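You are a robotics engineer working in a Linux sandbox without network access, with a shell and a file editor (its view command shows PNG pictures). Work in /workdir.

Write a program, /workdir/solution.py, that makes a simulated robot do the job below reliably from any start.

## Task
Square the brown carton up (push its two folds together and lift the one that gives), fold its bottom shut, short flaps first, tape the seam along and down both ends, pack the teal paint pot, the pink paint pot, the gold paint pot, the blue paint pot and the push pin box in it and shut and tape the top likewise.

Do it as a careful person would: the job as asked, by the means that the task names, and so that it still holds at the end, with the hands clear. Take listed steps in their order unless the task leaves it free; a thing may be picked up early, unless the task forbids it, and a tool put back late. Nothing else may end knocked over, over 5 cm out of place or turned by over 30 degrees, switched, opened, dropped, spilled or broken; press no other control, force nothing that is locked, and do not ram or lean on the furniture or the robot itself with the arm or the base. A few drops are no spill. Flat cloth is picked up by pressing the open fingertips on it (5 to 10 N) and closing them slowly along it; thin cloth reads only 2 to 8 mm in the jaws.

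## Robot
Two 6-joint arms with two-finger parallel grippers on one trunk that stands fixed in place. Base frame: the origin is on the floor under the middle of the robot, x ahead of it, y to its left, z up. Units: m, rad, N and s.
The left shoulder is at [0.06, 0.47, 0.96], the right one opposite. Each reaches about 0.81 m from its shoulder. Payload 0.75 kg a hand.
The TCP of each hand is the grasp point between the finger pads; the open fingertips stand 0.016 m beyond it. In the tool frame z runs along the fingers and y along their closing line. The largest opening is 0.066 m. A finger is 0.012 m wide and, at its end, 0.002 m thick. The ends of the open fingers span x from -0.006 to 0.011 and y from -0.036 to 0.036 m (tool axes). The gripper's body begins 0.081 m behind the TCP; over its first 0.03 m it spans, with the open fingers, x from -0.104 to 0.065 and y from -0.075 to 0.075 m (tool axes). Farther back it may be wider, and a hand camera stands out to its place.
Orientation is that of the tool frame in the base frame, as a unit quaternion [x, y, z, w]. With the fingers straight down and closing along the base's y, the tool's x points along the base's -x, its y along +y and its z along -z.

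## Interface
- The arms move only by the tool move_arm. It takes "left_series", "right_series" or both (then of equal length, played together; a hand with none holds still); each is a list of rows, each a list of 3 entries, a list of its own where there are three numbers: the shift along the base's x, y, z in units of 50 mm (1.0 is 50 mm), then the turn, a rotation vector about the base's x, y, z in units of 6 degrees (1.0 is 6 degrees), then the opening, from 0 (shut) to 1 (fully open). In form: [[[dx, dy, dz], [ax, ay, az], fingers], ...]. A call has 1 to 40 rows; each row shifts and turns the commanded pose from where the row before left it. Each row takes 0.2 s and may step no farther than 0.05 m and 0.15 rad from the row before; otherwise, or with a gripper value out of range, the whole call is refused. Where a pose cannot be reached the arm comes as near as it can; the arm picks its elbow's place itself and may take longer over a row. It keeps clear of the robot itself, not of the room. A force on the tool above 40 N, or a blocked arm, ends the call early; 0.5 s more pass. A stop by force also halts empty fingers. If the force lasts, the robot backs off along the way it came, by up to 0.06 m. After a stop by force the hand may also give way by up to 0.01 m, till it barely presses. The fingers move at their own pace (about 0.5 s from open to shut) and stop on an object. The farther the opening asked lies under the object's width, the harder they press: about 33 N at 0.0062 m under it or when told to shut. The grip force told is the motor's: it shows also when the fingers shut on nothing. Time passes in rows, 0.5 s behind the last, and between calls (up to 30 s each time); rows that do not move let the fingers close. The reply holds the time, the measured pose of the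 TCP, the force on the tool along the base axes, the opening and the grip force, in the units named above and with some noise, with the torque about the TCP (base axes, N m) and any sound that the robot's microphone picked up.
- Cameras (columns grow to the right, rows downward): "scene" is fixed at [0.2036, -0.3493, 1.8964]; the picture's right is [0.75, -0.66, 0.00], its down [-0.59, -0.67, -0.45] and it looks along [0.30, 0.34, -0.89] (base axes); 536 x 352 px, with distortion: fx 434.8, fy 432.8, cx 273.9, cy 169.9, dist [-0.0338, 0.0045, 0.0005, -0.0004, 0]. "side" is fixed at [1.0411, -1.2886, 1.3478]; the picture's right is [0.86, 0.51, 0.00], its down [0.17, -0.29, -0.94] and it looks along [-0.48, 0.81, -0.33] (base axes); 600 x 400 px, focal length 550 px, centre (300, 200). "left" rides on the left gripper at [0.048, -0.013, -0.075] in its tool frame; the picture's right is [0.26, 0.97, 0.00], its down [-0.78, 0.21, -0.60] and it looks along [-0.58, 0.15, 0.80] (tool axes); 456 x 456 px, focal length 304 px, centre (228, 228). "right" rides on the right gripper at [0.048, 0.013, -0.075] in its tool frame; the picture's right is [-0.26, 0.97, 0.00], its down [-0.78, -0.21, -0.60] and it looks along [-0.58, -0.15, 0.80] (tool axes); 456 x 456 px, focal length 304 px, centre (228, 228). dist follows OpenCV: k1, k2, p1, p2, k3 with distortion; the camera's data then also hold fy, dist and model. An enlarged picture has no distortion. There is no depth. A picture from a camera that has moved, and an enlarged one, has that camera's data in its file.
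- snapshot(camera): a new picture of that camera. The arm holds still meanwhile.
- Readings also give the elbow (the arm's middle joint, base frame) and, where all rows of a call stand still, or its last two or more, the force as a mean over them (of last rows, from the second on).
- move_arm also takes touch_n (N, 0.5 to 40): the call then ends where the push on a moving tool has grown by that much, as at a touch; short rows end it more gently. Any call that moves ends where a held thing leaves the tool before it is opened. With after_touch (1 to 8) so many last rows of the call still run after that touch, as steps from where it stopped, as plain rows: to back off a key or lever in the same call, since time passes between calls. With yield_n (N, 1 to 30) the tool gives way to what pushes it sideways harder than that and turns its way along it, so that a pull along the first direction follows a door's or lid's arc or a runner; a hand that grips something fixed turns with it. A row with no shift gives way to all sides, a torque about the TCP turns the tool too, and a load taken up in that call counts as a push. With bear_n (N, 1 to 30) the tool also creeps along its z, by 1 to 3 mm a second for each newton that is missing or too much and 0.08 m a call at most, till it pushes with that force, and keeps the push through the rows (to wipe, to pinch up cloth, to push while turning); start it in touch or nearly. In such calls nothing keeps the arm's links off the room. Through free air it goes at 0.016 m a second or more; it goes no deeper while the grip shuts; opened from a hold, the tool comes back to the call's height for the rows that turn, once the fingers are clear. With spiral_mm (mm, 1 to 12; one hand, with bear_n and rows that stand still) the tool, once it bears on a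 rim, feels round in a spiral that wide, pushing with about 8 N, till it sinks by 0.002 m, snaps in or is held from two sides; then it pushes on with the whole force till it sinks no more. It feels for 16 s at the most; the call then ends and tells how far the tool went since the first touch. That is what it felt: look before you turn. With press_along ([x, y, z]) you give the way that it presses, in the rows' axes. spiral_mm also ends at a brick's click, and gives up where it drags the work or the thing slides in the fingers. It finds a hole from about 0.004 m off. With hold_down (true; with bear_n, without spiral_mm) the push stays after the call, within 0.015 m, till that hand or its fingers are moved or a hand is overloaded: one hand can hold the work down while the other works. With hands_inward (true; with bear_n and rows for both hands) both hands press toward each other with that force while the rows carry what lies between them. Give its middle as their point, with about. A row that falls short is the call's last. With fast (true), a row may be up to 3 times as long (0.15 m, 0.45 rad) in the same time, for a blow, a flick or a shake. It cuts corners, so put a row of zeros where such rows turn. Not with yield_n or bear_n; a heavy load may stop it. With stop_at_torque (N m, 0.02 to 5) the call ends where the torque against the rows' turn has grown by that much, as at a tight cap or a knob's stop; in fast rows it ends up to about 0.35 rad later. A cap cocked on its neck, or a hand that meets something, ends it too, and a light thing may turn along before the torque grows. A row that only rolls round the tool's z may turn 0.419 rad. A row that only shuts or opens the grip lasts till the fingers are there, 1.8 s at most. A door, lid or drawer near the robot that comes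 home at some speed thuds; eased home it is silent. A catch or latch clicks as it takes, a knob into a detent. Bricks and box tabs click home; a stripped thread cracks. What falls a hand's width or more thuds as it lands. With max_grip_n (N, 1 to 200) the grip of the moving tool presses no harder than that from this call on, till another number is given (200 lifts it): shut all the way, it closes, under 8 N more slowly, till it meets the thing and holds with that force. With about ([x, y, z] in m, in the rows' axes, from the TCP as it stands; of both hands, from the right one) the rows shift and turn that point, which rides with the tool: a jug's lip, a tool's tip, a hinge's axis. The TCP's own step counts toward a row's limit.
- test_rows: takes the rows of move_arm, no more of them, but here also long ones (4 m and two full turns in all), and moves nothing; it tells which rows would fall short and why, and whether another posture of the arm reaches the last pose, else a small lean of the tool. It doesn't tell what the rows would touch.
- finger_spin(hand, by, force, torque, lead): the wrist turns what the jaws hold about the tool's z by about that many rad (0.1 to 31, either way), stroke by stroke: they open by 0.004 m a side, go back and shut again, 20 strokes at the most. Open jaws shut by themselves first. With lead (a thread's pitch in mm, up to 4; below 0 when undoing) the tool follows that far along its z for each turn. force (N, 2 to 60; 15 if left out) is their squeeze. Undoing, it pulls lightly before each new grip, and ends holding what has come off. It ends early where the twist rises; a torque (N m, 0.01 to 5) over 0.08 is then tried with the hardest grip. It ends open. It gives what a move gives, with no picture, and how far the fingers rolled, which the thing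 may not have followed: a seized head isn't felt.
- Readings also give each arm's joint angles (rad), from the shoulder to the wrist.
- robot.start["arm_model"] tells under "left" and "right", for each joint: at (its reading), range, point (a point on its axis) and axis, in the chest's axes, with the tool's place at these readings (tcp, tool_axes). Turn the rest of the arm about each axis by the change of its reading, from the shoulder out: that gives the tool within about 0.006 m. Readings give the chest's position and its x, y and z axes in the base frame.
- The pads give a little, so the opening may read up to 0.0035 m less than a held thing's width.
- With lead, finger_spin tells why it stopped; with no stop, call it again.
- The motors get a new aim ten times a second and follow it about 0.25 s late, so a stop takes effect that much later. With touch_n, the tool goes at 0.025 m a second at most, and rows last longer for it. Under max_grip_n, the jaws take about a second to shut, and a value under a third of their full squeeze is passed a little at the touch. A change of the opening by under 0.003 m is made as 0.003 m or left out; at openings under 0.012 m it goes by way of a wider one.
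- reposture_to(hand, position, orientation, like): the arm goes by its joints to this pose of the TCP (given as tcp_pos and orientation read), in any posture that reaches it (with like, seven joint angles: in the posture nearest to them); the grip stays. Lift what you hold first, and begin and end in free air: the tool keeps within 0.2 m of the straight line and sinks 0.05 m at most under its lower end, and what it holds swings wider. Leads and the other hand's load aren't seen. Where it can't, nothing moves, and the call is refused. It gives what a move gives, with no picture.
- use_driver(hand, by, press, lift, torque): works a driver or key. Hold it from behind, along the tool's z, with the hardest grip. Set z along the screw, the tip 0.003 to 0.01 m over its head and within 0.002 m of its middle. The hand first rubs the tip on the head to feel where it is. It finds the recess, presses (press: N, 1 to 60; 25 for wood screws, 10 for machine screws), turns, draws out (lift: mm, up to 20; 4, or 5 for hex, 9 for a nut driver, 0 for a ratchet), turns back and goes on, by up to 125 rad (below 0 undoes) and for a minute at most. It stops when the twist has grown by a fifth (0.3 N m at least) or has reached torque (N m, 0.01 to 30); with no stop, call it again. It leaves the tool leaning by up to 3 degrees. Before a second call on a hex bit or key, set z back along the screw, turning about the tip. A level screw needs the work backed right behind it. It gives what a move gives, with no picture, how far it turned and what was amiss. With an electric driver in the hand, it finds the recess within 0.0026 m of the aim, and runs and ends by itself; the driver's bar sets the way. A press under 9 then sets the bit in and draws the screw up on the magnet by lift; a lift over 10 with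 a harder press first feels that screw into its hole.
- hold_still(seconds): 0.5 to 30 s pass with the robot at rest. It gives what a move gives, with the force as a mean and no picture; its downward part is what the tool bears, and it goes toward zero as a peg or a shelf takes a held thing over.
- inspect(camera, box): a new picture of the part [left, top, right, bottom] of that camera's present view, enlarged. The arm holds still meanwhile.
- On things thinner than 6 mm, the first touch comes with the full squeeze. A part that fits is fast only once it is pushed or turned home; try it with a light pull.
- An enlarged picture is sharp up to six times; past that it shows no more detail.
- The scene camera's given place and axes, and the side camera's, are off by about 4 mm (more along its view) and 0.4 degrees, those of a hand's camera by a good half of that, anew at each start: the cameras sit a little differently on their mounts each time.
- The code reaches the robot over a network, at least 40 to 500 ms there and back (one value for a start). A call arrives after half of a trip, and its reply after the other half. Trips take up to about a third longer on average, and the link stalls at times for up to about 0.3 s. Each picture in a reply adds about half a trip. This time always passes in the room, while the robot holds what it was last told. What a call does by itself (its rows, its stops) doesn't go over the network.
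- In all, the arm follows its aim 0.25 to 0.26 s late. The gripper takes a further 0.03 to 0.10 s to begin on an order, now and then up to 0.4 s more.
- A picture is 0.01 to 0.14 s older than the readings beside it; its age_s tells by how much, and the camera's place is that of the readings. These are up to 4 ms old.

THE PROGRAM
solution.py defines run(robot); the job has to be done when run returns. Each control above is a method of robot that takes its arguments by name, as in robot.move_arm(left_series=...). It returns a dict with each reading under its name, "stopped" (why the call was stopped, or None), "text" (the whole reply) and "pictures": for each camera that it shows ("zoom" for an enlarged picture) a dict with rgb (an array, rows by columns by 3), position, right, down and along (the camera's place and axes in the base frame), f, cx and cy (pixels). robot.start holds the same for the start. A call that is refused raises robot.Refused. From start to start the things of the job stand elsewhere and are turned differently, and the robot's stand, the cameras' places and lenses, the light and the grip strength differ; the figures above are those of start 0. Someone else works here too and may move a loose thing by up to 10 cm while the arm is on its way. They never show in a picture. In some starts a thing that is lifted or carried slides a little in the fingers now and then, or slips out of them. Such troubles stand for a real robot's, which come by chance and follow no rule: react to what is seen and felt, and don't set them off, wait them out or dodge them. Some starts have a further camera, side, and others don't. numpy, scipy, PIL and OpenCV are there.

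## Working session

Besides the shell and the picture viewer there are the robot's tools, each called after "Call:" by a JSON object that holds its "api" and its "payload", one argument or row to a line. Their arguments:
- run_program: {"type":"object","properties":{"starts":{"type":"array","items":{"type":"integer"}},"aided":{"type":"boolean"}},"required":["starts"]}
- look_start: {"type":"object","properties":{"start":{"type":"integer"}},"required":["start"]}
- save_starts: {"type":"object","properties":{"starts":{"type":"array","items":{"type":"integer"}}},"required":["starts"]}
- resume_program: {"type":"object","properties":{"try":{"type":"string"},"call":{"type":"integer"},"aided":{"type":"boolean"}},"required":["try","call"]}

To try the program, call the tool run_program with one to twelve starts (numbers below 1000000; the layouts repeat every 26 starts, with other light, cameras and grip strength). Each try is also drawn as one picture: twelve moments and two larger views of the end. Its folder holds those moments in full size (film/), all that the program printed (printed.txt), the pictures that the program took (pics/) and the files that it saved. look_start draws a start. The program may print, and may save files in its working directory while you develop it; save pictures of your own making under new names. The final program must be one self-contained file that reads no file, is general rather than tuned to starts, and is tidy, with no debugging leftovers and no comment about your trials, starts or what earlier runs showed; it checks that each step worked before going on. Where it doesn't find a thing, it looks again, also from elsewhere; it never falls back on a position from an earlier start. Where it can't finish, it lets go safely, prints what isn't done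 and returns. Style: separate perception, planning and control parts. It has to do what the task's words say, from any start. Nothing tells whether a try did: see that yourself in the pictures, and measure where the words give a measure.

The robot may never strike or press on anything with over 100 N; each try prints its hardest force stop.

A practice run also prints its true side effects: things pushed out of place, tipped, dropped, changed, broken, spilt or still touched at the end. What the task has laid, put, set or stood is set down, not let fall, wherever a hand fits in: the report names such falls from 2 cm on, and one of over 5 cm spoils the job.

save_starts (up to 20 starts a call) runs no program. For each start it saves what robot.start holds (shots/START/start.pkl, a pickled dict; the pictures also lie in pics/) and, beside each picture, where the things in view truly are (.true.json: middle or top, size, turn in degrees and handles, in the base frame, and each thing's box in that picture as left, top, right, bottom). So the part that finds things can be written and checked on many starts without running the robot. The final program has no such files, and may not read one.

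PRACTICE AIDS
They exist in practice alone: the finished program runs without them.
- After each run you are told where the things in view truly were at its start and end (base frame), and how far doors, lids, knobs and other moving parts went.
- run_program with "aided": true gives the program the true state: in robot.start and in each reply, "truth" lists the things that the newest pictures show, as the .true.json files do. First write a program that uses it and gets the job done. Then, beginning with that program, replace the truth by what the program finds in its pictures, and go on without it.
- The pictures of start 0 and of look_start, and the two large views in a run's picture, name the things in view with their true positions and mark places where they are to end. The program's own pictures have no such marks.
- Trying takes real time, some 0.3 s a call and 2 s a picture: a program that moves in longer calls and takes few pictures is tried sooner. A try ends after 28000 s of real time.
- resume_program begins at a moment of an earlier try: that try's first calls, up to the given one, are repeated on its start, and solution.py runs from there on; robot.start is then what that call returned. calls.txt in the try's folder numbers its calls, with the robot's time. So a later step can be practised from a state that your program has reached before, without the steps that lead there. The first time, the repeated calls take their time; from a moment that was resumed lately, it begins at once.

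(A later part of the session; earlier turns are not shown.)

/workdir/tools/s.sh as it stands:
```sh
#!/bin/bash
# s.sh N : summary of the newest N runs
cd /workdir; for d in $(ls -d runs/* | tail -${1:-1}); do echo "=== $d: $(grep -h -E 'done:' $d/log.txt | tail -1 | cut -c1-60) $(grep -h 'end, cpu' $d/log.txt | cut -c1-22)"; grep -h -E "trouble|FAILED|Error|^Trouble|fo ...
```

Call:
{"api": "resume_program", "payload": {
  "try": "152_start115",
  "call": 859,
  "aided": true
}}

```text
start 115: the program ran to its end; ended at 2175 s after 208 calls; force stops 0; side effects: none; picture: runs/155_start115/film.png
truly, at the start (base frame, m): brown carton middle [0.475, 0.103, 0.742], turned -114.0 degrees; teal paint pot middle [0.639, 0.226, 0.76], turned -95.0 degrees; brown carton inside top [0.437, 0.12, 0.818], turned -114.0 degrees; pink paint pot middle [0.696, 0.321, 0.76], turned -73.0 degrees; gold paint pot middle [0.643, -0.222, 0.76], turned -96.0 degrees; blue paint pot middle [0.589, -0.3, 0.76], turned -108.0 degrees; push pin box middle [0.5, 0.282, 0.757], turned -117.0 degrees; brown carton left bottom flap middle [0.412, 0.164, 0.748], turned to 0.0 degrees (shut 90.0, open 0.0); brown carton left wall middle [0.487, 0.131, 0.748], turned to 2.0 degrees (shut 90.0, open 0.0); brown carton front bottom flap middle [0.396, 0.138, 0.742], turned to 0.0 degrees (shut 90.0, open 0.0); brown carton left top flap middle [0.563, 0.098, 0.748], turned to 0.0 degrees (shut 90.0, open 0.0); red tape gun middle [0.48, -0.43, 0.769], turned 9.0 degrees; brown carton front top flap middle [0.554, 0.068, 0.742], turned to 0.0 degrees (shut 90.0, open 0.0); brown carton back bottom flap middle [0.336, 0.001, 0.751], turned to 0.0 degrees (shut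 90.0, open 0.0); brown carton back wall middle [0.415, -0.034, 0.751], turned to 178.0 degrees (shut 90.0, open 0.0)
truly, at the end (base frame, m): brown carton middle [0.386, -0.123, 0.79], turned 151.0 degrees; teal paint pot middle [0.333, -0.052, 0.767], turned 65.0 degrees; brown carton inside top [0.423, -0.056, 0.748], turned 151.0 degrees; pink paint pot middle [0.474, -0.124, 0.767], turned -151.0 degrees; gold paint pot middle [0.366, 0.013, 0.767], turned -109.0 degrees; blue paint pot middle [0.505, -0.064, 0.767], turned -76.0 degrees; push pin box middle [0.413, -0.064, 0.764], turned -159.0 degrees; red tape gun middle [0.481, -0.43, 0.769], turned 22.0 degrees; paint cup middle [0.1, 0.91, 0.783], turned 65.0 degrees
truly, parts that move: brown carton left bottom flap turns from 90 (shut) to 0 (open) degrees: 0 at the start, -0.2 to 137 on the way, 89.7 at the end; brown carton left wall turns from 90 (shut) to 0 (open) degrees: 2 at the start, 2 to 133.5 on the way, 88.2 at the end; brown carton front bottom flap turns from 90 (shut) to 0 (open) degrees: 0 at the start, -2.8 to 90.3 on the way, 90 at the end; brown carton left top flap turns from 90 (shut) to 0 (open) degrees: 0 at the start, -1.3 to 123.3 on the way, 90 at the end; brown carton front top flap turns from 90 (shut) to 0 (open) degrees: 0 at the start, -48.7 to 90.3 on the way, 90.1 at the end; brown carton back bottom flap turns from 90 (shut) to 0 (open) degrees: 0 at the start, -10.7 to 90.3 on the way, 90 at the end; brown carton back wall turns from 90 (shut) to 0 (open) degrees: 178 at the start, 46.5 to 178 on the way, 91.8 at the end; brown carton back top flap turns from 90 (shut) to 0 (open) degrees: 0 at the start, -43.8 to 90.3 on the way, 90.3 at the end
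```

```bash
cd /workdir; tools/s.sh 2 170 14; grep -E "span|stock" runs/155_start115/log.txt | cut -c1-170 | sed 's/TRUE [a-zA-Z=0-9 -]*//' | head -20; python3 tools/lat2.py 155_; python3 tools/nearall.py 155_; grep -E "shift_item|measure.*pink|hold " runs/154_start105/log.txt | cut -c1-150 | head -16
```

```text
=== runs/154_start105: #725 done: packing cpu 38 #725 end, cpu 37.8 TRU
#544 trouble with packing the pink paint pot: the pink paint pot has been moved
=== runs/155_start115: #1022 done: taping the top cpu 14 #1067 end, cpu 35.5 TR
#1022 trouble with moving the carton: the hands cannot get at the carton's walls
#1037 trouble with moving the carton: the hands cannot get at the carton's walls
#1052 trouble with moving the carton: the hands cannot get at the carton's walls
#1029 > take_stock  | 
#1037 stock EST corner 88.3 bT=83 bB=90 fT=91 fB=90 lT=88 lB=89 rT=88 rB=90 front 391.0 -119.2 792.2 yaw 151.0 | ([0.386, -0.123, 0.79], 151.0, 90)
#1044 > take_stock  | 
#1052 stock EST corner 88.3 bT=83 bB=90 fT=22 fB=90 lT=88 lB=89 rT=88 rB=90 front 390.2 -119.4 792.2 yaw 150.8 | ([0.386, -0.123, 0.79], 151.0, 90)
#1059 > take_stock  | 
#1067 stock EST corner 88.2 bT=87 bB=90 fT=90 fB=90 lT=88 lB=89 rT=88 rB=90 front 391.0 -119.2 792.2 yaw 150.6 | ([0.386, -0.123, 0.79], 151.0, 90)
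    job.bring_to((.52,-.13,rad(-20))); job.take_stock(); job.bring_to(WORK_PLACE)
155_115 897 TT | start -3 wall -8 -5 -4 | top 18 13 8 sw 3/-0 | 2nd 2 0 -2 -3 | w 25
tart115 lT rT  | top -97,-3,11 | wall -136,4,-10 -126,-24,-22 -141,9,-9 -125,7,-15 -125,1,-33 -142,8,-15 -127,5,-23 | snap [-78, 17]
#505 hold 20.1 -1.0 28.6 75.6 -131.2 -21.1 49.2 1
#538    measure share 1.00 of 38 EST pink paint pot 718.3 366.4 741.5 yaw 0.0 TRUE ([0.718, 0.362, 0.76], -105.0, 0, True)
#544    measure share 0.00 of 38 EST pink paint pot 718.3 366.4 741.5 yaw 0.0 TRUE ([0.788, 0.359, 0.76], -103.0, 0, True)
#544    measure share 1.00 of 36 EST pink paint pot 788.6 364.1 741.5 yaw 0.0 TRUE ([0.788, 0.359, 0.76], -103.0, 0, True)
#559 > shift_item pink paint pot  | TRUE 
#562    measure share 1.00 of 38 EST pink paint pot 788.8 363.2 741.5 yaw 0.0 TRUE ([0.788, 0.359, 0.76], -103.0, 0, True)
#568    measure share 0.97 of 38 EST pink paint pot 788.4 364.3 741.5 yaw 0.0 TRUE ([0.788, 0.359, 0.76], -103.0, 0, True)
#574    measure share 0.66 of 38 EST pink paint pot 603.8 407.2 741.5 yaw -35.9 TRUE ([0.605, 0.402, 0.76], -139.0, 0, True)
#574    measure share 0.66 of 38 EST pink paint pot 603.7 407.4 741.5 yaw -35.9 TRUE ([0.605, 0.402, 0.76], -139.0, 0, True)
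#576    measure share 1.00 of 38 EST pink paint pot 605.2 405.7 741.5 yaw -35.9 TRUE ([0.605, 0.402, 0.76], -139.0, 0, True)
#580    measure share 1.00 of 40 EST pink paint pot 604.3 405.9 741.5 yaw -35.9 TRUE ([0.605, 0.402, 0.76], -139.0, 0, True)
#586    measure share 0.98 of 58 EST pink paint pot 428.1 -29.0 938.4 yaw -46.9 TRUE ([0.427, -0.03, 0.958], -151.0, 1, True)
#586 hold 22.5 -0.8 28.1 -19.2 -148.1 5.7 49.2 1
#602    measure share 0.86 of 36 EST pink paint pot 432.4 -27.0 748.9 yaw -38.9 TRUE ([0.429, -0.031, 0.767], -142.0, 0, True)
#618    measure share 0.86 of 28 EST pink paint pot 469.7 -32.4 748.9 yaw -38.8 TRUE ([0.47, -0.036, 0.767], -153.0, 0, True)
#632 hold 16.8 0.6 30.9 -0.6 -154.9 -0.3 49.6 1
```

```bash
cd /workdir && wc -l src/*.py && ls runs | tail -20 && cp -r src old/src_155 && cat tools/b.sh && cat dev/all.py && cat dev/t.py
```

```text
   273 src/a_geometry.py
   162 src/b_things.py
   192 src/c_vision.py
   159 src/d_finding.py
   219 src/e_planning.py
   345 src/f_steps.py
   252 src/g_control.py
   260 src/h_worker.py
   141 src/i_items.py
   605 src/j_job.py
    15 src/k_run.py
  2623 total
149_start89
149_start91
149_start92
150_start84
151_start84
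152_start105
152_start106
152_start107
152_start108
152_start109
152_start110
152_start111
152_start112
152_start113
152_start114
152_start115
152_start116
153_start116
154_start105
155_start115
#!/bin/bash
# build a development version: b.sh trialfile
cd /workdir; cat src/*.py dev/harness.py dev/$1.py > solution.py; python3 -m py_compile solution.py && python3 -m pyflakes solution.py 2>/dev/null | grep -v redefinition; true
RESUME=None
def trial(job):
    DRAW[0]=0
    all_steps(job)
RESUME=[('152_start116','surveyed'),('152_start105','over'),('152_start115','top')]
def trial(job):
    DRAW[0]=0; QUIET[0]=0
    if job.carton.corner<.3: STOCK[0]=1; all_steps(job,1,3)
    elif not job.world.packed: all_steps(job,5,6)
    else:
        all_steps(job,7,8)
        if job.taped=={1,-1}:
            job.bring_to((.52,-.13,rad(-20))); job.take_stock(); job.bring_to(WORK_PLACE)
```

```bash
cd /workdir && cat src/h_worker.py
```

```text
# ======================================================================================
# Control: getting about, and keeping track of things
# ======================================================================================

TURNS = {CARTON: degrees(-60, 61, 5), GUN: degrees(-180, 180, 10), LEAFLET: degrees(-12, 13, 3), PINS: degrees(-90, 90, 12)}
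TABLE_MIDDLE, TABLE_REACH = (0.53, 0.0), (0.31, 0.68)


class Worker:
    """Moves the arms clear of what is known, and keeps that knowledge up to date."""

    def __init__(self, robot):
        self.rig, self.world = Rig(robot), World()
        self.left, self.right = self.arms = self.rig.left, self.rig.right

    @property
    def carton(self):
        return self.world[CARTON]

    def around(self, *without):
        """The boxes of all that stands about, which leaves out what the hands hold."""
        return self.world.boxes(*without, *(arm.held for arm in self.arms))

    def hiding(self, name):
        """The boxes that may hide a thing in a view: those of all others, in the hands too."""
        held = [Thing(arm.held, arm.pose @ arm.hold) for arm in self.arms if arm.held not in (None, name)]
        return self.around(name) + [box for thing in held for box in thing.boxes()]

    def room(self, arm, opening=None, touching=(), without=(), beside=None):
        """What an arm has to keep clear of; `beside` are the balls of the other arm, unless that is to be left out."""
        return Room(arm.linkage, max(arm.opening, arm.width) if opening is None else opening,
                    self.around(*without), beside, arm.load, touching)

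    def plan(self, arm, ways, opening=None, touching=(), without=(), beside=None, least=0.003, rolls=EITHER_ROLL):
        """The best of some ways for an arm."""
        way = best_way(self.room(arm, opening, touching, without, beside), ways, arm.goal, least, rolls)
        if way is None:
            raise NoWay(f"the {arm.hand} hand has no way to go")
        return way

    def plan_both(self, ways, openings, touching=(), without=(), rolls=EITHER_ROLL):
        """The best ways for the two arms to follow together; `ways(hand)` gives those to choose from."""
        rooms = [self.room(arm, opening, touching, without) for arm, opening in zip(self.arms, np.broadcast_to(openings, 2))]
        pair = best_pair(rooms, [ways(hand) for hand in HANDS], [arm.goal for arm in self.arms], rolls=rolls)
        if pair is None:
            raise NoWay("the two hands have no ways to go together")
        return dict(zip(self.arms, pair))

    def travel(self, arm, goal, opening=None):
        """Takes an arm through free air to joint readings or to a pose."""
        goal = arm.linkage.joints([goal])[0] if isinstance(goal, Pose) else goal
        if not attainable(goal):
            raise NoWay(f"the {arm.hand} arm does not reach that far")
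        if opening is not None:
            arm.opening = opening
        way = Route(self.room(arm, beside=self.rig.other(arm).balls), arm.goal, goal).find()
        track = [a + (b - a) * (1 - math.cos(t)) / 2 for a, b in zip(way, way[1:])
                 for t in np.linspace(0, np.pi, int(np.abs((b - a) * (1.3, 1.3, 1.3, 1, 1, 0.8)).max() / 0.08) + 4)[1:]]
        arm.bias = np.zeros(6)
        self.rig.play({arm: track}, {arm: NO_PUSH})

    def reach(self, poses, openings):
        """Takes one or both arms to poses, in such an order that neither is in the other's way."""
        order = list(poses)
        if len(order) == 2:
            there = {arm: arm.linkage.balls(arm.linkage.joints([poses[arm]])[0], openings[arm]) for arm in order}
            gaps = {arm: ball_gap(there[arm], self.rig.other(arm).balls) for arm in order}
            order.sort(key=gaps.get, reverse=True)
            if gaps[order[0]] < min(0.025, ball_gap(*there.values()) - 0.008):
                self.park(order[1])
        for arm in order:
            self.travel(arm, poses[arm], openings[arm])

    def park(self, *arms):
        for arm in arms or self.arms:
            goal = arm.linkage.joints([Pose((0.3, math.copysign(0.62, SHOULDER[arm.hand][1]), 1.05), tool_axes(-UP, EY))])[0]
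            if np.abs(goal - arm.goal).max() > 0.05:
                self.travel(arm, goal)

    def glance(self, arm, point, distance=0.3, lean=0.4, axis=-UP, seed=0):
        """A view of a point from the nearest fit place of a hand's camera, or None."""
        q = viewpoints(self.room(arm, FULL_OPENING, beside=self.rig.other(arm).balls), arm.mount, point, distance, 300, lean, axis, seed)
        if not len(q):
            return None
        self.travel(arm, q[Route.span(q, arm.goal).argmin()], FULL_OPENING)
        return self.rig.hand_view(arm)

    def spot(self, view, name, middle=TABLE_MIDDLE, reach=TABLE_REACH):
        """Looks for a thing, lying as it was delivered, in a view. Gives whether it was found."""
        thing, match = locate(view, as_delivered(name, self.world.table), middle, reach, TURNS.get(name, (0,)))
        if match > (0.5 if name in (CARTON, LEAFLET) + POTS else 0.35):
            thing, fit = measure([view], thing, self.around(name), thing.slips(0.008, 0.08))
            if fit.share > 0.45 or name == LEAFLET:
                self.world.put(thing)
                return True
        return False

    def search(self, name):
        """Finds a thing with the scene camera, or else with the hands' cameras from above several parts of the table."""
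        if self.spot(self.rig.scene_view(), name):
            return
        side = self.world[name].pose.p[1] if name in self.world.things else -1 if name in (GUN,) + POTS[2:] else 1
        places = [vec(x, y, self.world.table) for x in (0.42, 0.62) for y in (-0.45, -0.18, 0.18, 0.45)]
        for place in sorted(places, key=lambda p: abs(p[1] - np.clip(side, -0.45, 0.45))):
            arm = self.left if place[1] > 0 else self.right
            view = self.glance(arm, place, 0.42, 0.25)
            if view is not None and self.spot(view, name, place[:2], (0.25, 0.25)):
                return
        raise Trouble(f"the {name} cannot be found")

    def survey(self):
        """Finds the carton, learns the arms' and cameras' errors on it, then finds everything else."""
        self.spot(self.rig.scene_view(), LEAFLET, (0.68, 0), (0.14, 0.3))
        self.rig.anchor()
        self.park()
        self.rig.gains.clear()
        for attempt in range(3):
            self.search(CARTON)
            if self.learn_errors(attempt):
                break
        else:
            raise Trouble("the cameras do not agree on the carton's place")
        view = self.rig.scene_view()
        self.spot(view, LEAFLET, (0.68, 0), (0.14, 0.3))
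        for name in [name for name in ITEMS + (GUN,) if not self.spot(view, name)]:
            self.search(name)

    def learn_errors(self, seed):
        carton, shots = self.world[CARTON], []
        for arm in self.arms:
            room = self.room(arm)
            places = viewpoints(room, arm.mount, carton.pose.p, 0.375, 600, seed=seed)
            places = places[room.balls(places)[0][..., 2].min(1) > self.world.table + 0.11]
            for q in spread_out(places, 5, arm.goal):
                self.travel(arm, q)
                shots.append((self.rig.hand_view(arm), arm.hand, arm.q, arm.mount))
            self.park(arm)
        (carton, table, scene_error, linkages), fit = calibrate(carton, self.world.table, self.rig.scene_view(carton.pose.p, 0.3), shots)
        print(f"calibrated: {fit.share:.0%} of {fit.seen} edge points agree")
        if fit.share < 0.75:
            return False
        self.world.table, self.rig.scene_error = table, scene_error
        self.world.put(carton)
        for arm in self.arms:
            arm.linkage = linkages[arm.hand]
        return True

    def recognise(self, views, guesses, reach, corner=0.0, flaps=None):
        """Fits a thing to views, as the best of some guesses, else sought within a reach of them. Gives whether it was found."""
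        name, found = guesses[0].name, None
        bar = 0.6 if name == CARTON else 0.5
        for seeking in (False, True):
            if seeking:
                turns = degrees(-40, 41, 10) if name not in POTS else (0,)
                guesses = [max((locate(view, guess, guess.pose.p[:2], (reach, reach), turns) for view in views), key=lambda match: match[1])[0]
                           for guess in guesses]
            fits = [measure(views, guess, self.hiding(name), guess.slips(0.008, 0.08), corner, flaps) for guess in guesses]
            thing, fit = max(fits, key=lambda fitted: fitted[1].share * (fitted[1].seen > 12))
            if fit.share > bar and fit.seen > 12:
                found, bar = self.world.put(thing), fit.share + 0.15
            if bar > 0.85:
                break
        return found is not None

    def views_of_carton(self):
        """Views from both sides with the hands' cameras, and from the scene camera once the hands are out of its way."""
        views, middle = [], self.carton.pose.p
        for arm, side in zip(self.arms, (-EY, EY)):
            views.append(self.glance(arm, middle, 0.38, 0.15, leaning(side, rad(25))))
            self.park(arm)
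        return [view for view in views if view] + [self.rig.scene_view(middle, 0.32)]

    def glimpse(self, name, *arms, views=None, corner=0.0, flaps=None, or_else=()):
        """Measures a thing anew with some hands' cameras from where they are, or in given views. Gives whether it was found.

        `corner` and `flaps` tell how far these may have changed on the carton; `or_else` are other states it may be in.
        """
        if views is None:
            views = [self.rig.hand_view(arm) for arm in arms]
            if name == CARTON or not arms:
                views.append(self.rig.scene_view(self.world[name].pose.p, 0.3 if arms else 0.4))
        return self.recognise(views, [self.world[name], *or_else], 0.14, corner, flaps)

    def look_again(self, name, *arms, **loose):
        """Like glimpse, but if the thing is not found so, those hands get out of the way and it is sought."""
        if not self.glimpse(name, *arms, **loose):
            self.park(*arms)
            if not self.glimpse(name, **loose):
                if name != CARTON:
                    self.search(name)
                elif not self.glimpse(name, views=self.views_of_carton(), **loose):
                    raise Trouble("the carton is not as it should be")
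        return self.world[name]

    def upper_flaps(self, walls):
        return [self.carton.flaps[wall, self.carton.upper_end] for wall in walls]

    def read_flaps(self, views, walls):
        """Finds the angles of some upper flaps, however they may stand. Where in doubt, a flap is as it was."""
        for flap in ((wall, self.carton.upper_end) for wall in walls):
            guesses = [self.carton.changed(flaps={flap: angle}) for angle in (self.carton.flaps[flap], *np.radians((-20, 0, 25, 47, 68, 90)))]
            fits = [measure(views, guess, self.hiding(CARTON), guess.slips(0.002, 0.02), flaps={flap: 0.15}) for guess in guesses]
            self.world.put(max(fits, key=lambda fitted: fitted[1].merit + 12 * (fitted is fits[0]))[0])

    def take_stock(self):
        """Finds out in which state a mishap has left the carton, and how its upper flaps stand."""
        carton, (x, y, _), table = self.carton, self.carton.pose.p, self.world.table
        if abs(carton.pose.R[2, 2]) < 0.5:
            states = [carton.changed(corner=corner) for corner in np.radians((2, 32))] + [standing_carton(*STAND_PLACE, table, HUNG_CORNER)]
        elif carton.flaps["front", BOTTOM] < rad(20):
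            states = [carton.changed(corner=corner) for corner in np.radians((35, 60, 88))]
        else:
            states = [upright_carton(x, y, PACK_PLACE[2], table)] * (carton.upper_end == BOTTOM)
        self.park()
        self.glimpse(CARTON, corner=0.1, or_else=states)
        views = self.views_of_carton()
        self.glimpse(CARTON, views=views, corner=0.1, or_else=states)
        if abs(self.carton.pose.R[2, 2]) > 0.5:
            self.read_flaps(views, LONG_WALLS * 2)
            if max(self.upper_flaps(LONG_WALLS)) > COVERING:
                self.world.put(self.carton.changed(flaps={(wall, self.carton.upper_end): rad(88) for wall in SHORT_WALLS}))
            else:
                self.read_flaps(views, SHORT_WALLS)
        if not self.glimpse(CARTON, views=views, corner=0.03):
            self.look_again(CARTON, corner=0.03)

    def look_round(self):
        """Notes which of the small things on the table have been moved."""
        view = self.rig.scene_view()
        for name in [name for name in ITEMS + (GUN,) if name not in self.world.packed]:
            if not self.recognise([view], [self.world[name]], 0.14) and bare_table(view, self.world[name].pose.p[None])[0]:
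                self.search(name)

    def look_inside(self, arm, name):
        """Measures a thing in the carton from straight above."""
        for seed in range(3):
            view = self.glance(arm, self.carton.floor.p, 0.3 + 0.03 * seed, 0.08, seed=seed)
            if view is not None and self.recognise([view], [self.world[name]], 0.1):
                return
        raise Trouble(f"the {name} cannot be seen in the carton")

    def approach(self, name, plan, openings, **loose):
        """Brings hands to the beginnings of their ways to a thing, and gives the rest of these ways.

        `plan()` gives a way for each arm from what is known; it is asked again after a look from close by.
        """
        ways, steady = plan(), False
        for _ in range(5):
            self.reach({arm: way[0] for arm, way in ways.items()}, dict(zip(ways, np.broadcast_to(openings, 2).tolist())))
            if not steady:
                before = self.world[name].pose
                steady = np.abs(before.gap_to(self.look_again(name, *ways, **loose).pose) * (1, 1, 1, 0, 0, 0.1)).max() < 0.004
                ways = plan()
            if all(Route.span(arm.goal, arm.linkage.joints(way[:1])[0]) < 0.12 for arm, way in ways.items()):
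                self.rig.follow({arm: way[:1] for arm, way in ways.items()})
                self.rig.settle(*ways)
                return {arm: way[1:] for arm, way in ways.items()}
        raise Trouble(f"the {name} does not keep its place")
```

```bash
cd /workdir && cat src/c_vision.py src/d_finding.py
```

```text
# ======================================================================================
# Perception: pictures, and fitting models to their edges
# ======================================================================================

TABLE_RGB = vec(0.505, 0.563, 0.636)
DARK = 0.13                         # darker pixels tell nothing
COLOURS = {  # hue, how far it may stray, least and most saturation, least brightness
    "card": (33, 14, 0.24, 0.85, 0.10), "tape": (29, 12, 0.53, 1.0, 0.15), "red": (2, 12, 0.40, 1.0, 0.18),
    "hub": (3, 12, 0.42, 1.0, 0.18), "teal": (183, 16, 0.45, 1.0, 0.25), "pink": (330, 20, 0.33, 1.0, 0.30),
    "gold": (47, 13, 0.50, 1.0, 0.35), "blue": (214, 14, 0.47, 1.0, 0.25), "purple": (275, 38, 0.14, 1.0, 0.12),
    "table": (213, 25, 0.11, 0.42, 0.15), "print": (35, 30, 0.0, 0.9, 0.15), "paper": (0, 200, -1, 0.11, 0.3)}


def likeness(rgb, colour):
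    """How much pixels (RGB, 0 to 1) look like a named colour, from 0 to 1."""
    hue, stray, palest, deepest, darkest = COLOURS[colour]
    hsv = cv2.cvtColor(np.float32(rgb).reshape(-1, 1, 3), cv2.COLOR_RGB2HSV).reshape(rgb.shape)
    off = np.abs((hsv[..., 0] - hue + 180) % 360 - 180)
    margins = ((stray - off) / 6, (hsv[..., 1] - palest) / 0.08, (deepest - hsv[..., 1]) / 0.08 + (deepest == 1),
               (hsv[..., 2] - darkest) / 0.05)
    like = np.clip(np.minimum.reduce(margins) + 0.5, 0, 1)
    return np.maximum(like, likeness(rgb, "paper")) if colour == "print" else like


class View:
    """A picture with its camera (x right, y down, z ahead), and the balls of the robot that hide parts of it.

    `wobble` tells how far the camera may be turned from the pose that is given.
    """

    def __init__(self, picture, pose, hiding=(np.zeros((0, 3)), np.zeros(0)), gain=1.0, wobble=0.0):
        self.rgb = cv2.GaussianBlur(np.float32(picture["rgb"] / 255 * gain), (0, 0), 0.8)
        self.pose, self.hiding, self.wobble = pose, hiding, wobble
        self.focal, self.centre = picture["f"], vec(picture["cx"], picture["cy"]) - 0.5
        self.size = vec(*self.rgb.shape[1::-1])

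    def project(self, points, pose=None):
        """Pixel places and depths."""
        local = (pose or self.pose).inverse()(points)
        return self.centre + self.focal * local[..., :2] / np.maximum(local[..., 2:], 1e-4), local[..., 2]

    def rays(self, pixels, pose=None):
        flat = (np.asarray(pixels, float) - self.centre) / self.focal
        return np.concatenate([flat, np.ones_like(flat[..., :1])], -1) @ (pose or self.pose).R.T

    def at_height(self, pixels, z):
        rays = self.rays(pixels)
        return self.pose.p + rays * (z - self.pose.p[2]) / rays[..., 2:]

    def colours_at(self, pixels):
        grid = np.float32(pixels).reshape(-1, pixels.shape[-2], 2)
        return cv2.remap(self.rgb, grid, None, cv2.INTER_LINEAR).reshape(pixels.shape[:-1] + (3,))

    def shows(self, points, pose=None, border=3):
        """Which points lie in the picture and are not hidden by the robot."""
        pixels, depth = self.project(points, pose)
        seen = (depth > 0.02) & np.all((pixels > border) & (pixels < self.size - 1 - border), -1)
        way, balls = self.rays(pixels) * depth[..., None], self.hiding[0] - self.pose.p
        length = np.linalg.norm(way, axis=-1, keepdims=True)
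        along = (way / length) @ balls.T
        aside = (balls ** 2).sum(-1) - along ** 2
        return seen & ~np.any((along > 0) & (along < length) & (aside < self.hiding[1] ** 2), -1)


def prism_edges(corners):
    """The edges of a prism of half height 1 over a polygon: their ends and the normals of the faces beside them."""
    following = np.roll(corners, -1, 0)
    sides = np.c_[following[:, 1] - corners[:, 1], corners[:, 0] - following[:, 0], np.zeros(len(corners))]
    edges = []
    for a, b, side, before in zip(corners, following, sides, np.roll(sides, 1, 0)):
        edges += [((*a, z), (*b, z), side, UP * z) for z in (-1, 1)] + [((*a, -1), (*a, 1), side, before)]
    return np.array(edges, float).transpose(1, 0, 2)


CUBOID_EDGES = prism_edges(np.array([(1, 1), (-1, 1), (-1, -1), (1, -1)]))
DRUM_EDGES = prism_edges(np.array([(math.cos(a), math.sin(a)) for a in np.arange(32) * np.pi / 16]))


class Outline:
    """Points on the visible outlines of coloured boxes, each with the way out of its box in the picture.

    An `inner` point has its own colour on both sides; a `thin` one lies on a face that is seen edge-on and may not show.
    """

    def __init__(self, view, camera, boxes, spacing=9.0):
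        found = [self.of_box(view, camera, box, spacing) + (i,) for i, box in enumerate(boxes.list) if box.colour]
        local, along = (np.vstack([f[k] for f in found]) for k in (0, 1))
        index = np.concatenate([np.full(len(f[0]), f[2]) for f in found])
        points = np.einsum("nij,nj->ni", boxes.R[index], local) + boxes.p[index]
        outward = np.cross(along, points - camera.p)
        outward *= np.sign(np.einsum("ni,ni->n", outward, points - boxes.p[index]))[:, None]
        normal = (outward @ camera.R)[:, :2]
        normal /= np.linalg.norm(normal, axis=1, keepdims=True) + 1e-12
        pixels, depth = view.project(points, camera)
        hidden = boxes.pierced(camera.p, points)
        hidden[np.arange(len(index)), index] = np.inf
        keep = view.shows(points, camera) & ((1 - hidden.min(1)) * depth < 0.001)
        beyond, within = (boxes.pierced(camera.p, camera.p + view.rays(pixels + by * normal, camera) * depth[:, None]) for by in (2.5, -3))
        behind, step = beyond.argmin(1), (beyond.min(1) - 1) * depth
        colours = np.array([box.colour or "" for box in boxes.list])
        inner = np.isfinite(step) & (colours[behind] == colours[index])
        faces = np.einsum("bij,bj->bi", boxes.R, np.eye(3)[boxes.half.argmin(1)])
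        flush = np.abs(np.einsum("ni,ni->n", faces[behind], faces[index])) > 0.9
        keep &= ~(inner & flush & (step < 0.012))
        keep &= view.colours_at(pixels + 3 * normal).max(-1) > DARK
        self.thin = (np.isinf(within.min(1)) | (colours[within.argmin(1)] != colours[index]))[keep]
        self.local, self.index, self.normal, self.inner = local[keep], index[keep], normal[keep], inner[keep]
        self.pixels, self.depth, self.colour = pixels[keep], depth[keep], colours[index[keep]]

    @staticmethod
    def of_box(view, camera, box, spacing):
        a, b, one, other = DRUM_EDGES if box.drum else CUBOID_EDGES
        eye = box.pose.inverse()(camera.p) / box.half
        rim = (((eye - a) * one).sum(1) > 0) != (((eye - a) * other).sum(1) > 0)
        a, b = a[rim] * box.half, b[rim] * box.half
        step = max(spacing * np.linalg.norm(box.pose.p - camera.p) / view.focal, 0.003)
        counts = np.maximum(np.round(np.linalg.norm(b - a, axis=1) / step).astype(int), int(box.drum))
        edge = np.repeat(np.arange(len(a)), counts)
        share = (np.arange(len(edge)) - np.repeat(np.cumsum(counts) - counts, counts) + 0.5) / counts[edge]
        return a[edge] + (b - a)[edge] * share[:, None], (b - a)[edge] @ box.pose.R.T

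    def points(self, boxes):
        return np.einsum("nij,nj->ni", boxes.R[self.index], self.local) + boxes.p[self.index]

    def search(self, view, reach):
        """The likeliest edge within `reach` pixels of each point: how far outward it lies, and how clear it is."""
        offsets = np.arange(-math.ceil(reach.max()) - 4, math.ceil(reach.max()) + 5)
        along = self.normal[:, ::-1] * (-1, 1)
        line = self.pixels[:, None] + offsets[:, None] * self.normal[:, None]
        profile = sum(view.colours_at(line + k * along[:, None]) for k in (-2, 0, 2)) / 3
        like = np.zeros(profile.shape[:2])
        for colour in set(self.colour):
            like[self.colour == colour] = likeness(profile[self.colour == colour], colour)
        change = np.linalg.norm(profile[:, 2:] - profile[:, :-2], axis=-1)[:, 2:-2]
        inside, outside = like[:, :-6], like[:, 6:]
        brightness = profile.max(-1)
        fits = np.where(self.inner[:, None], inside * outside, inside * (1 - outside) * (brightness[:, 6:] > DARK))
        clear = fits * np.minimum(change / (0.25 * brightness[:, 3:-3] + 0.02), 1 + change)
        offsets = offsets[3:-3]
        inside_picture = np.all((line[:, 3:-3] > 3) & (line[:, 3:-3] < view.size - 4), -1)
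        peak = (change[:, 1:-1] >= change[:, :-2]) & (change[:, 1:-1] > change[:, 2:]) & inside_picture[:, 1:-1]
        near = np.exp(-(offsets[1:-1] / reach[:, None]) ** 2) * (np.abs(offsets[1:-1]) <= reach[:, None])
        score = peak * clear[:, 1:-1] * near
        rows, best = np.arange(len(score)), score.argmax(1) + 1
        low, top, high = (change[rows, best + k] for k in (-1, 0, 1))
        shift = np.clip(0.5 * (high - low) / (2 * top - low - high + 1e-9), -0.5, 0.5)
        return offsets[best] + shift, np.minimum(clear[rows, best], 1) * (score.max(1) > 0.05)


class Fit:
    """The numbers of a model that make its outline lie on the edges in some views.

    `model(x)` gives the boxes and the pose of each view's camera; `spread` tells how far each number may be off.
    """

    def __init__(self, views, model, guess, spread, rounds=7):
        guess, spread = np.array(guess, float), np.array(spread, float)
        self.x, doubt = guess.copy(), np.diag(spread ** 2)
        for _ in range(rounds):
            slopes, offsets, clear, widths, grain, inner, thin = self.measure(views, model, spread, doubt)
            step = np.zeros(len(guess))
            for narrowing in (1.0, 0.6, 0.35, 0.2, 0.12, 0.0):
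                scale = np.maximum(widths * narrowing, 0.8 * grain)
                weight = clear * np.where(inner, 0.3, 1) / (1 + ((offsets - slopes @ step) / scale) ** 2) ** 2 / scale ** 2
                self.knowledge = slopes.T @ (slopes * weight[:, None]) / 6
                step = np.linalg.solve(self.knowledge + np.diag(spread ** -2.0),
                                       slopes.T @ (weight * offsets) / 6 + (guess - self.x) / spread ** 2)
            self.x += step
            self.doubt = np.linalg.inv(self.knowledge + np.diag(spread ** -2.0))
            doubt = doubt * 0.3 + self.doubt
        close = (np.abs(offsets - slopes @ step) < 2 * grain) & (clear > 0.15)
        counted = close | ~thin
        self.matched, self.seen = int(close.sum()), int(counted.sum())
        self.merit = self.matched - 0.4 * (self.seen - self.matched)
        self.share = float((close & ~inner).sum() / max((counted & ~inner).sum(), 1))

    def measure(self, views, model, spread, doubt):
        boxes, cameras = model(self.x)
        nudged = [model(self.x + nudge) for nudge in np.diag(spread * 1e-3)]
        columns = [(np.zeros((0, len(spread))), *np.zeros((4, 0)), *np.zeros((2, 0), bool))]
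        for k, view in enumerate(views):
            outline = Outline(view, cameras[k], boxes)
            if not len(outline.index):
                continue
            moved = np.array([view.project(outline.points(b), c[k])[0] - outline.pixels for b, c in nudged])
            slopes = np.einsum("pni,ni->np", moved, outline.normal) / (spread * 1e-3)
            grain = np.clip(0.001 * view.focal / outline.depth, 1, 8)
            widths = np.clip(np.sqrt(np.einsum("np,pq,nq->n", slopes, doubt, slopes)), 1.5 * grain, 35)
            columns.append((slopes, *outline.search(view, 2 * widths + 1), widths, grain, outline.inner, outline.thin))
        return (np.concatenate(column) for column in zip(*columns))


# ======================================================================================
# Perception: finding and measuring things
# ======================================================================================

def level_grid(low, high, z, cell):
    x, y = np.meshgrid(*(np.arange(a, b + cell / 2, cell) for a, b in zip(low, high)), indexing="ij")
    return np.stack([x, y, np.full_like(x, z)], -1)


def white_balance(view):
    """The gains that give the table top its true colour in a camera's pictures, if this one shows enough of it."""
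    points = level_grid((0.3, -0.5), (0.7, 0.5), USUAL_TABLE, 0.01)
    rgb = view.colours_at(view.project(points)[0])
    hue, saturation, brightness = np.moveaxis(cv2.cvtColor(rgb, cv2.COLOR_RGB2HSV), -1, 0)
    bluish = view.shows(points) & (np.abs(hue - 210) < 40) & (saturation > 0.04) & (saturation < 0.55) & (brightness > 0.25)
    return TABLE_RGB / np.median(rgb[bluish], 0) if bluish.sum() > 60 else None


def best_match(view, thing, middle, reach, angles):
    """The thing, slid to within reach (x, y) of a middle and turned by one of the angles, that best matches a picture.

    Also gives how well the poorest of its colours matches, from 0 to 1.
    """
    thing = thing.slid(*(middle - thing.pose.p[:2]), 0)
    boxes = Boxes(thing.boxes())
    z = np.mean([box.pose.p[2] + np.abs(box.pose.R[2]) @ box.half / 2 for box in boxes.list if box.colour])
    size = (np.linalg.norm(boxes.p - thing.pose.p, axis=1) + np.linalg.norm(boxes.half, axis=1)).max()
    cell = max(0.003, size / 45)
    edge = cell * math.ceil(size / cell + 6)
    patch, field = (level_grid(middle - half, middle + half, z, cell) for half in (edge, edge + reach))
    rgb = view.colours_at(view.project(field)[0])
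    likes = {colour: likeness(rgb, colour) for colour in {box.colour for box in boxes.list} - {None}}
    trials = []
    for angle in angles:
        boxes = Boxes(thing.slid(0, 0, angle).boxes())
        hits = boxes.pierced(view.pose.p, patch)
        anything = np.isfinite(hits.min(-1))
        matches = []
        for colour, like in likes.items():
            inside = anything & np.array([box.colour == colour for box in boxes.list])[hits.argmin(-1)]
            rim = (cv2.dilate(np.uint8(inside), np.ones((9, 9), np.uint8)) > 0) & ~anything
            stencil = np.float32(inside / max(inside.sum(), 1) - rim / max(rim.sum(), 1))
            matches.append(cv2.matchTemplate(like, stencil, cv2.TM_CCORR))
        total = sum(matches)
        at = np.unravel_index(total.argmax(), total.shape)
        trials.append((total[at], thing.slid(*(cell * vec(*at) - reach), angle), min(float(match[at]) for match in matches)))
    return max(trials, key=lambda trial: trial[0])[1:]


def locate(view, thing, middle, reach, angles):
    """Like best_match; the search is repeated close by, as a thing's look depends on its place."""
    thing, _ = best_match(view, thing, vec(*middle), vec(*reach), angles)
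    thing, _ = best_match(view, thing, thing.pose.p[:2], vec(0.06, 0.06), vec(*angles) - angles[len(angles) // 2])
    return best_match(view, thing, thing.pose.p[:2], vec(0.02, 0.02), (0, -0.04, 0.04)[:len(angles)])


def measure(views, thing, around, slips, corner=0.0, flaps=None):
    """Fits a thing to pictures. The last three tell how far its pose, its corner and some of its flaps may be off.

    Gives the thing and its Fit. The boxes `around` may hide parts of it.
    """
    flaps = flaps or {}
    plain = [Box(box.name, box.pose, box.half, None, box.drum) for box in around]
    parts = [np.ones(len(slips)), [corner] * (corner > 0), list(flaps.values())] + [[view.wobble] * 3 * (view.wobble > 0) for view in views]

    def varied(x):
        shares, bend, folds, *turns = np.split(x, np.cumsum([len(part) for part in parts])[:-1])
        pose = thing.pose.moved(shares @ slips)
        cameras = [view.pose.turned(by) if len(by) else view.pose for view, by in zip(views, turns)]
        if thing.name != CARTON:
            return thing.changed(pose), cameras
        return thing.changed(pose, thing.corner + bend.sum(), {flap: thing.flaps[flap] + by for flap, by in zip(flaps, folds)}), cameras

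    def model(x):
        moved, cameras = varied(x)
        return Boxes(moved.boxes() + plain), cameras

    spread = np.concatenate(parts)
    fit = Fit(views, model, np.zeros(len(spread)), spread)
    return varied(fit.x)[0], fit


def best_fit(results):
    return max(results, key=lambda result: result[1].merit)


def measure_held(views, gun, tool, around):
    """Fits the gun in a hand to views from outside.

    It may have rolled, swivelled or rocked in the fingers, so the fit also starts from some such turns that put its parts on their colours.
    """
    doubts = np.array([gun.pose.R[:, 0] * 0.15, tool.R[:, 1] * 0.15, gun.pose.R[:, 2] * 0.05])
    shares = np.array(list(itertools.product(*(np.linspace(-2.3, 2.3, count) for count in (11, 21, 11)))))
    turns, scores = shares @ doubts, -0.004 * (shares ** 2).sum(1)
    for view, (colour, marks) in itertools.product(views, GUN_MARKS.items()):
        points = tool.p + (gun.pose(marks) - tool.p) @ Rotation.from_rotvec(-turns).as_matrix()
        scores += likeness(view.colours_at(view.project(points)[0]), colour).mean(1)

    def fitted(guess):
        return measure(views, guess, around, guess.slips_in(tool, 0.005, 0.08, 0.09))

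    def merit(result):
        return result[1].merit - 1.5 * (np.linalg.solve(doubts.T, gun.pose.gap_to(result[0].pose)[3:]) ** 2).sum()

    results = [fitted(gun)]
    for _ in range(8):
        likeliest = turns[scores.argmax()]
        results.append(fitted(gun.changed(gun.pose.turned(likeliest, tool.p))))
        scores[np.linalg.norm(turns - likeliest, axis=1) < 0.12] = -np.inf
    for _ in range(2):
        results.append(fitted(max(results, key=merit)[0]))
    return max(results, key=merit)


def measure_pried(view, gun, tool, around, shares):
    """Fits the tipped gun to a view from above, which tells little of its height. It may be pried by one of some shares."""
    turns = np.vstack([PRYING / 4, np.diag([0.04, 0.07, 0.02])]) @ gun.pose.R.T
    slips = np.block([[np.eye(3) * 0.004, np.zeros((3, 3))], [np.cross(turns, gun.pose.p - tool.p), turns]])
    guesses = [gun.changed(gun.pose.turned(gun.pose.R @ PRYING * share, tool.p)) for share in shares]
    return best_fit(measure([view], guess, around, slips) for guess in guesses)


def bare_table(view, spots):
    """Which of some spots have table top all round them."""
    points = spots[:, None] + level_grid((-0.04, -0.04), (0.04, 0.04), 0, 0.01).reshape(-1, 3)
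    like = likeness(view.colours_at(view.project(points)[0]), "table")
    return (like * view.shows(points)).mean(1) > 0.75


def tape_shown(view, points, across):
    """Which of some points on the carton have tape on both sides: it is redder than the card farther out, or gleams."""
    row = points[:, None] + np.outer(np.add.outer((-0.01, 0.01, -0.045, 0.045), (-0.004, 0, 0.004)), across)
    rgb = view.colours_at(view.project(row)[0]).reshape(-1, 4, 3, 3).mean(2)
    redness, brightness = rgb[..., 0] - rgb[..., 1], rgb.max(-1)
    redder = redness[:, :2] > redness[:, 2:].mean(1, keepdims=True) * 1.25
    gleams = brightness[:, :2] > brightness[:, 2:].max(1, keepdims=True) * 1.15
    return view.shows(row).all(1) & (redder | gleams).all(1)


def calibrate(carton, table, scene, shots):
    """Fits the flat carton, the table's height and the errors of the scene camera and of both arms to pictures.

    Each shot is a hand's view with that hand, its joint readings and the camera's pose in the tool frame.
    """
    front = carton.wall_frame("front")

    def parts(x):
        return flat_carton(*x[:4]), x[3], x[4:10], {"left": Linkage("left", x[10:25]), "right": Linkage("right", x[25:40])}

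    def model(x):
        flat, _, scene_error, linkages = parts(x)
        cameras = [linkages[hand].pose(q) @ mount.moved(linkages[hand].camera_error) for _, hand, q, mount in shots]
        return Boxes(flat.boxes()), [scene.pose.moved(scene_error)] + cameras

    fit = Fit([scene] + [shot[0] for shot in shots], model, np.r_[front.p[:2], front.yaw, table, np.zeros(36)],
              np.r_[0.012, 0.012, 0.03, 0.01, [0.004] * 3, [0.007] * 3, Linkage.DOUBT, Linkage.DOUBT], rounds=11)
    return parts(fit.x), fit
```

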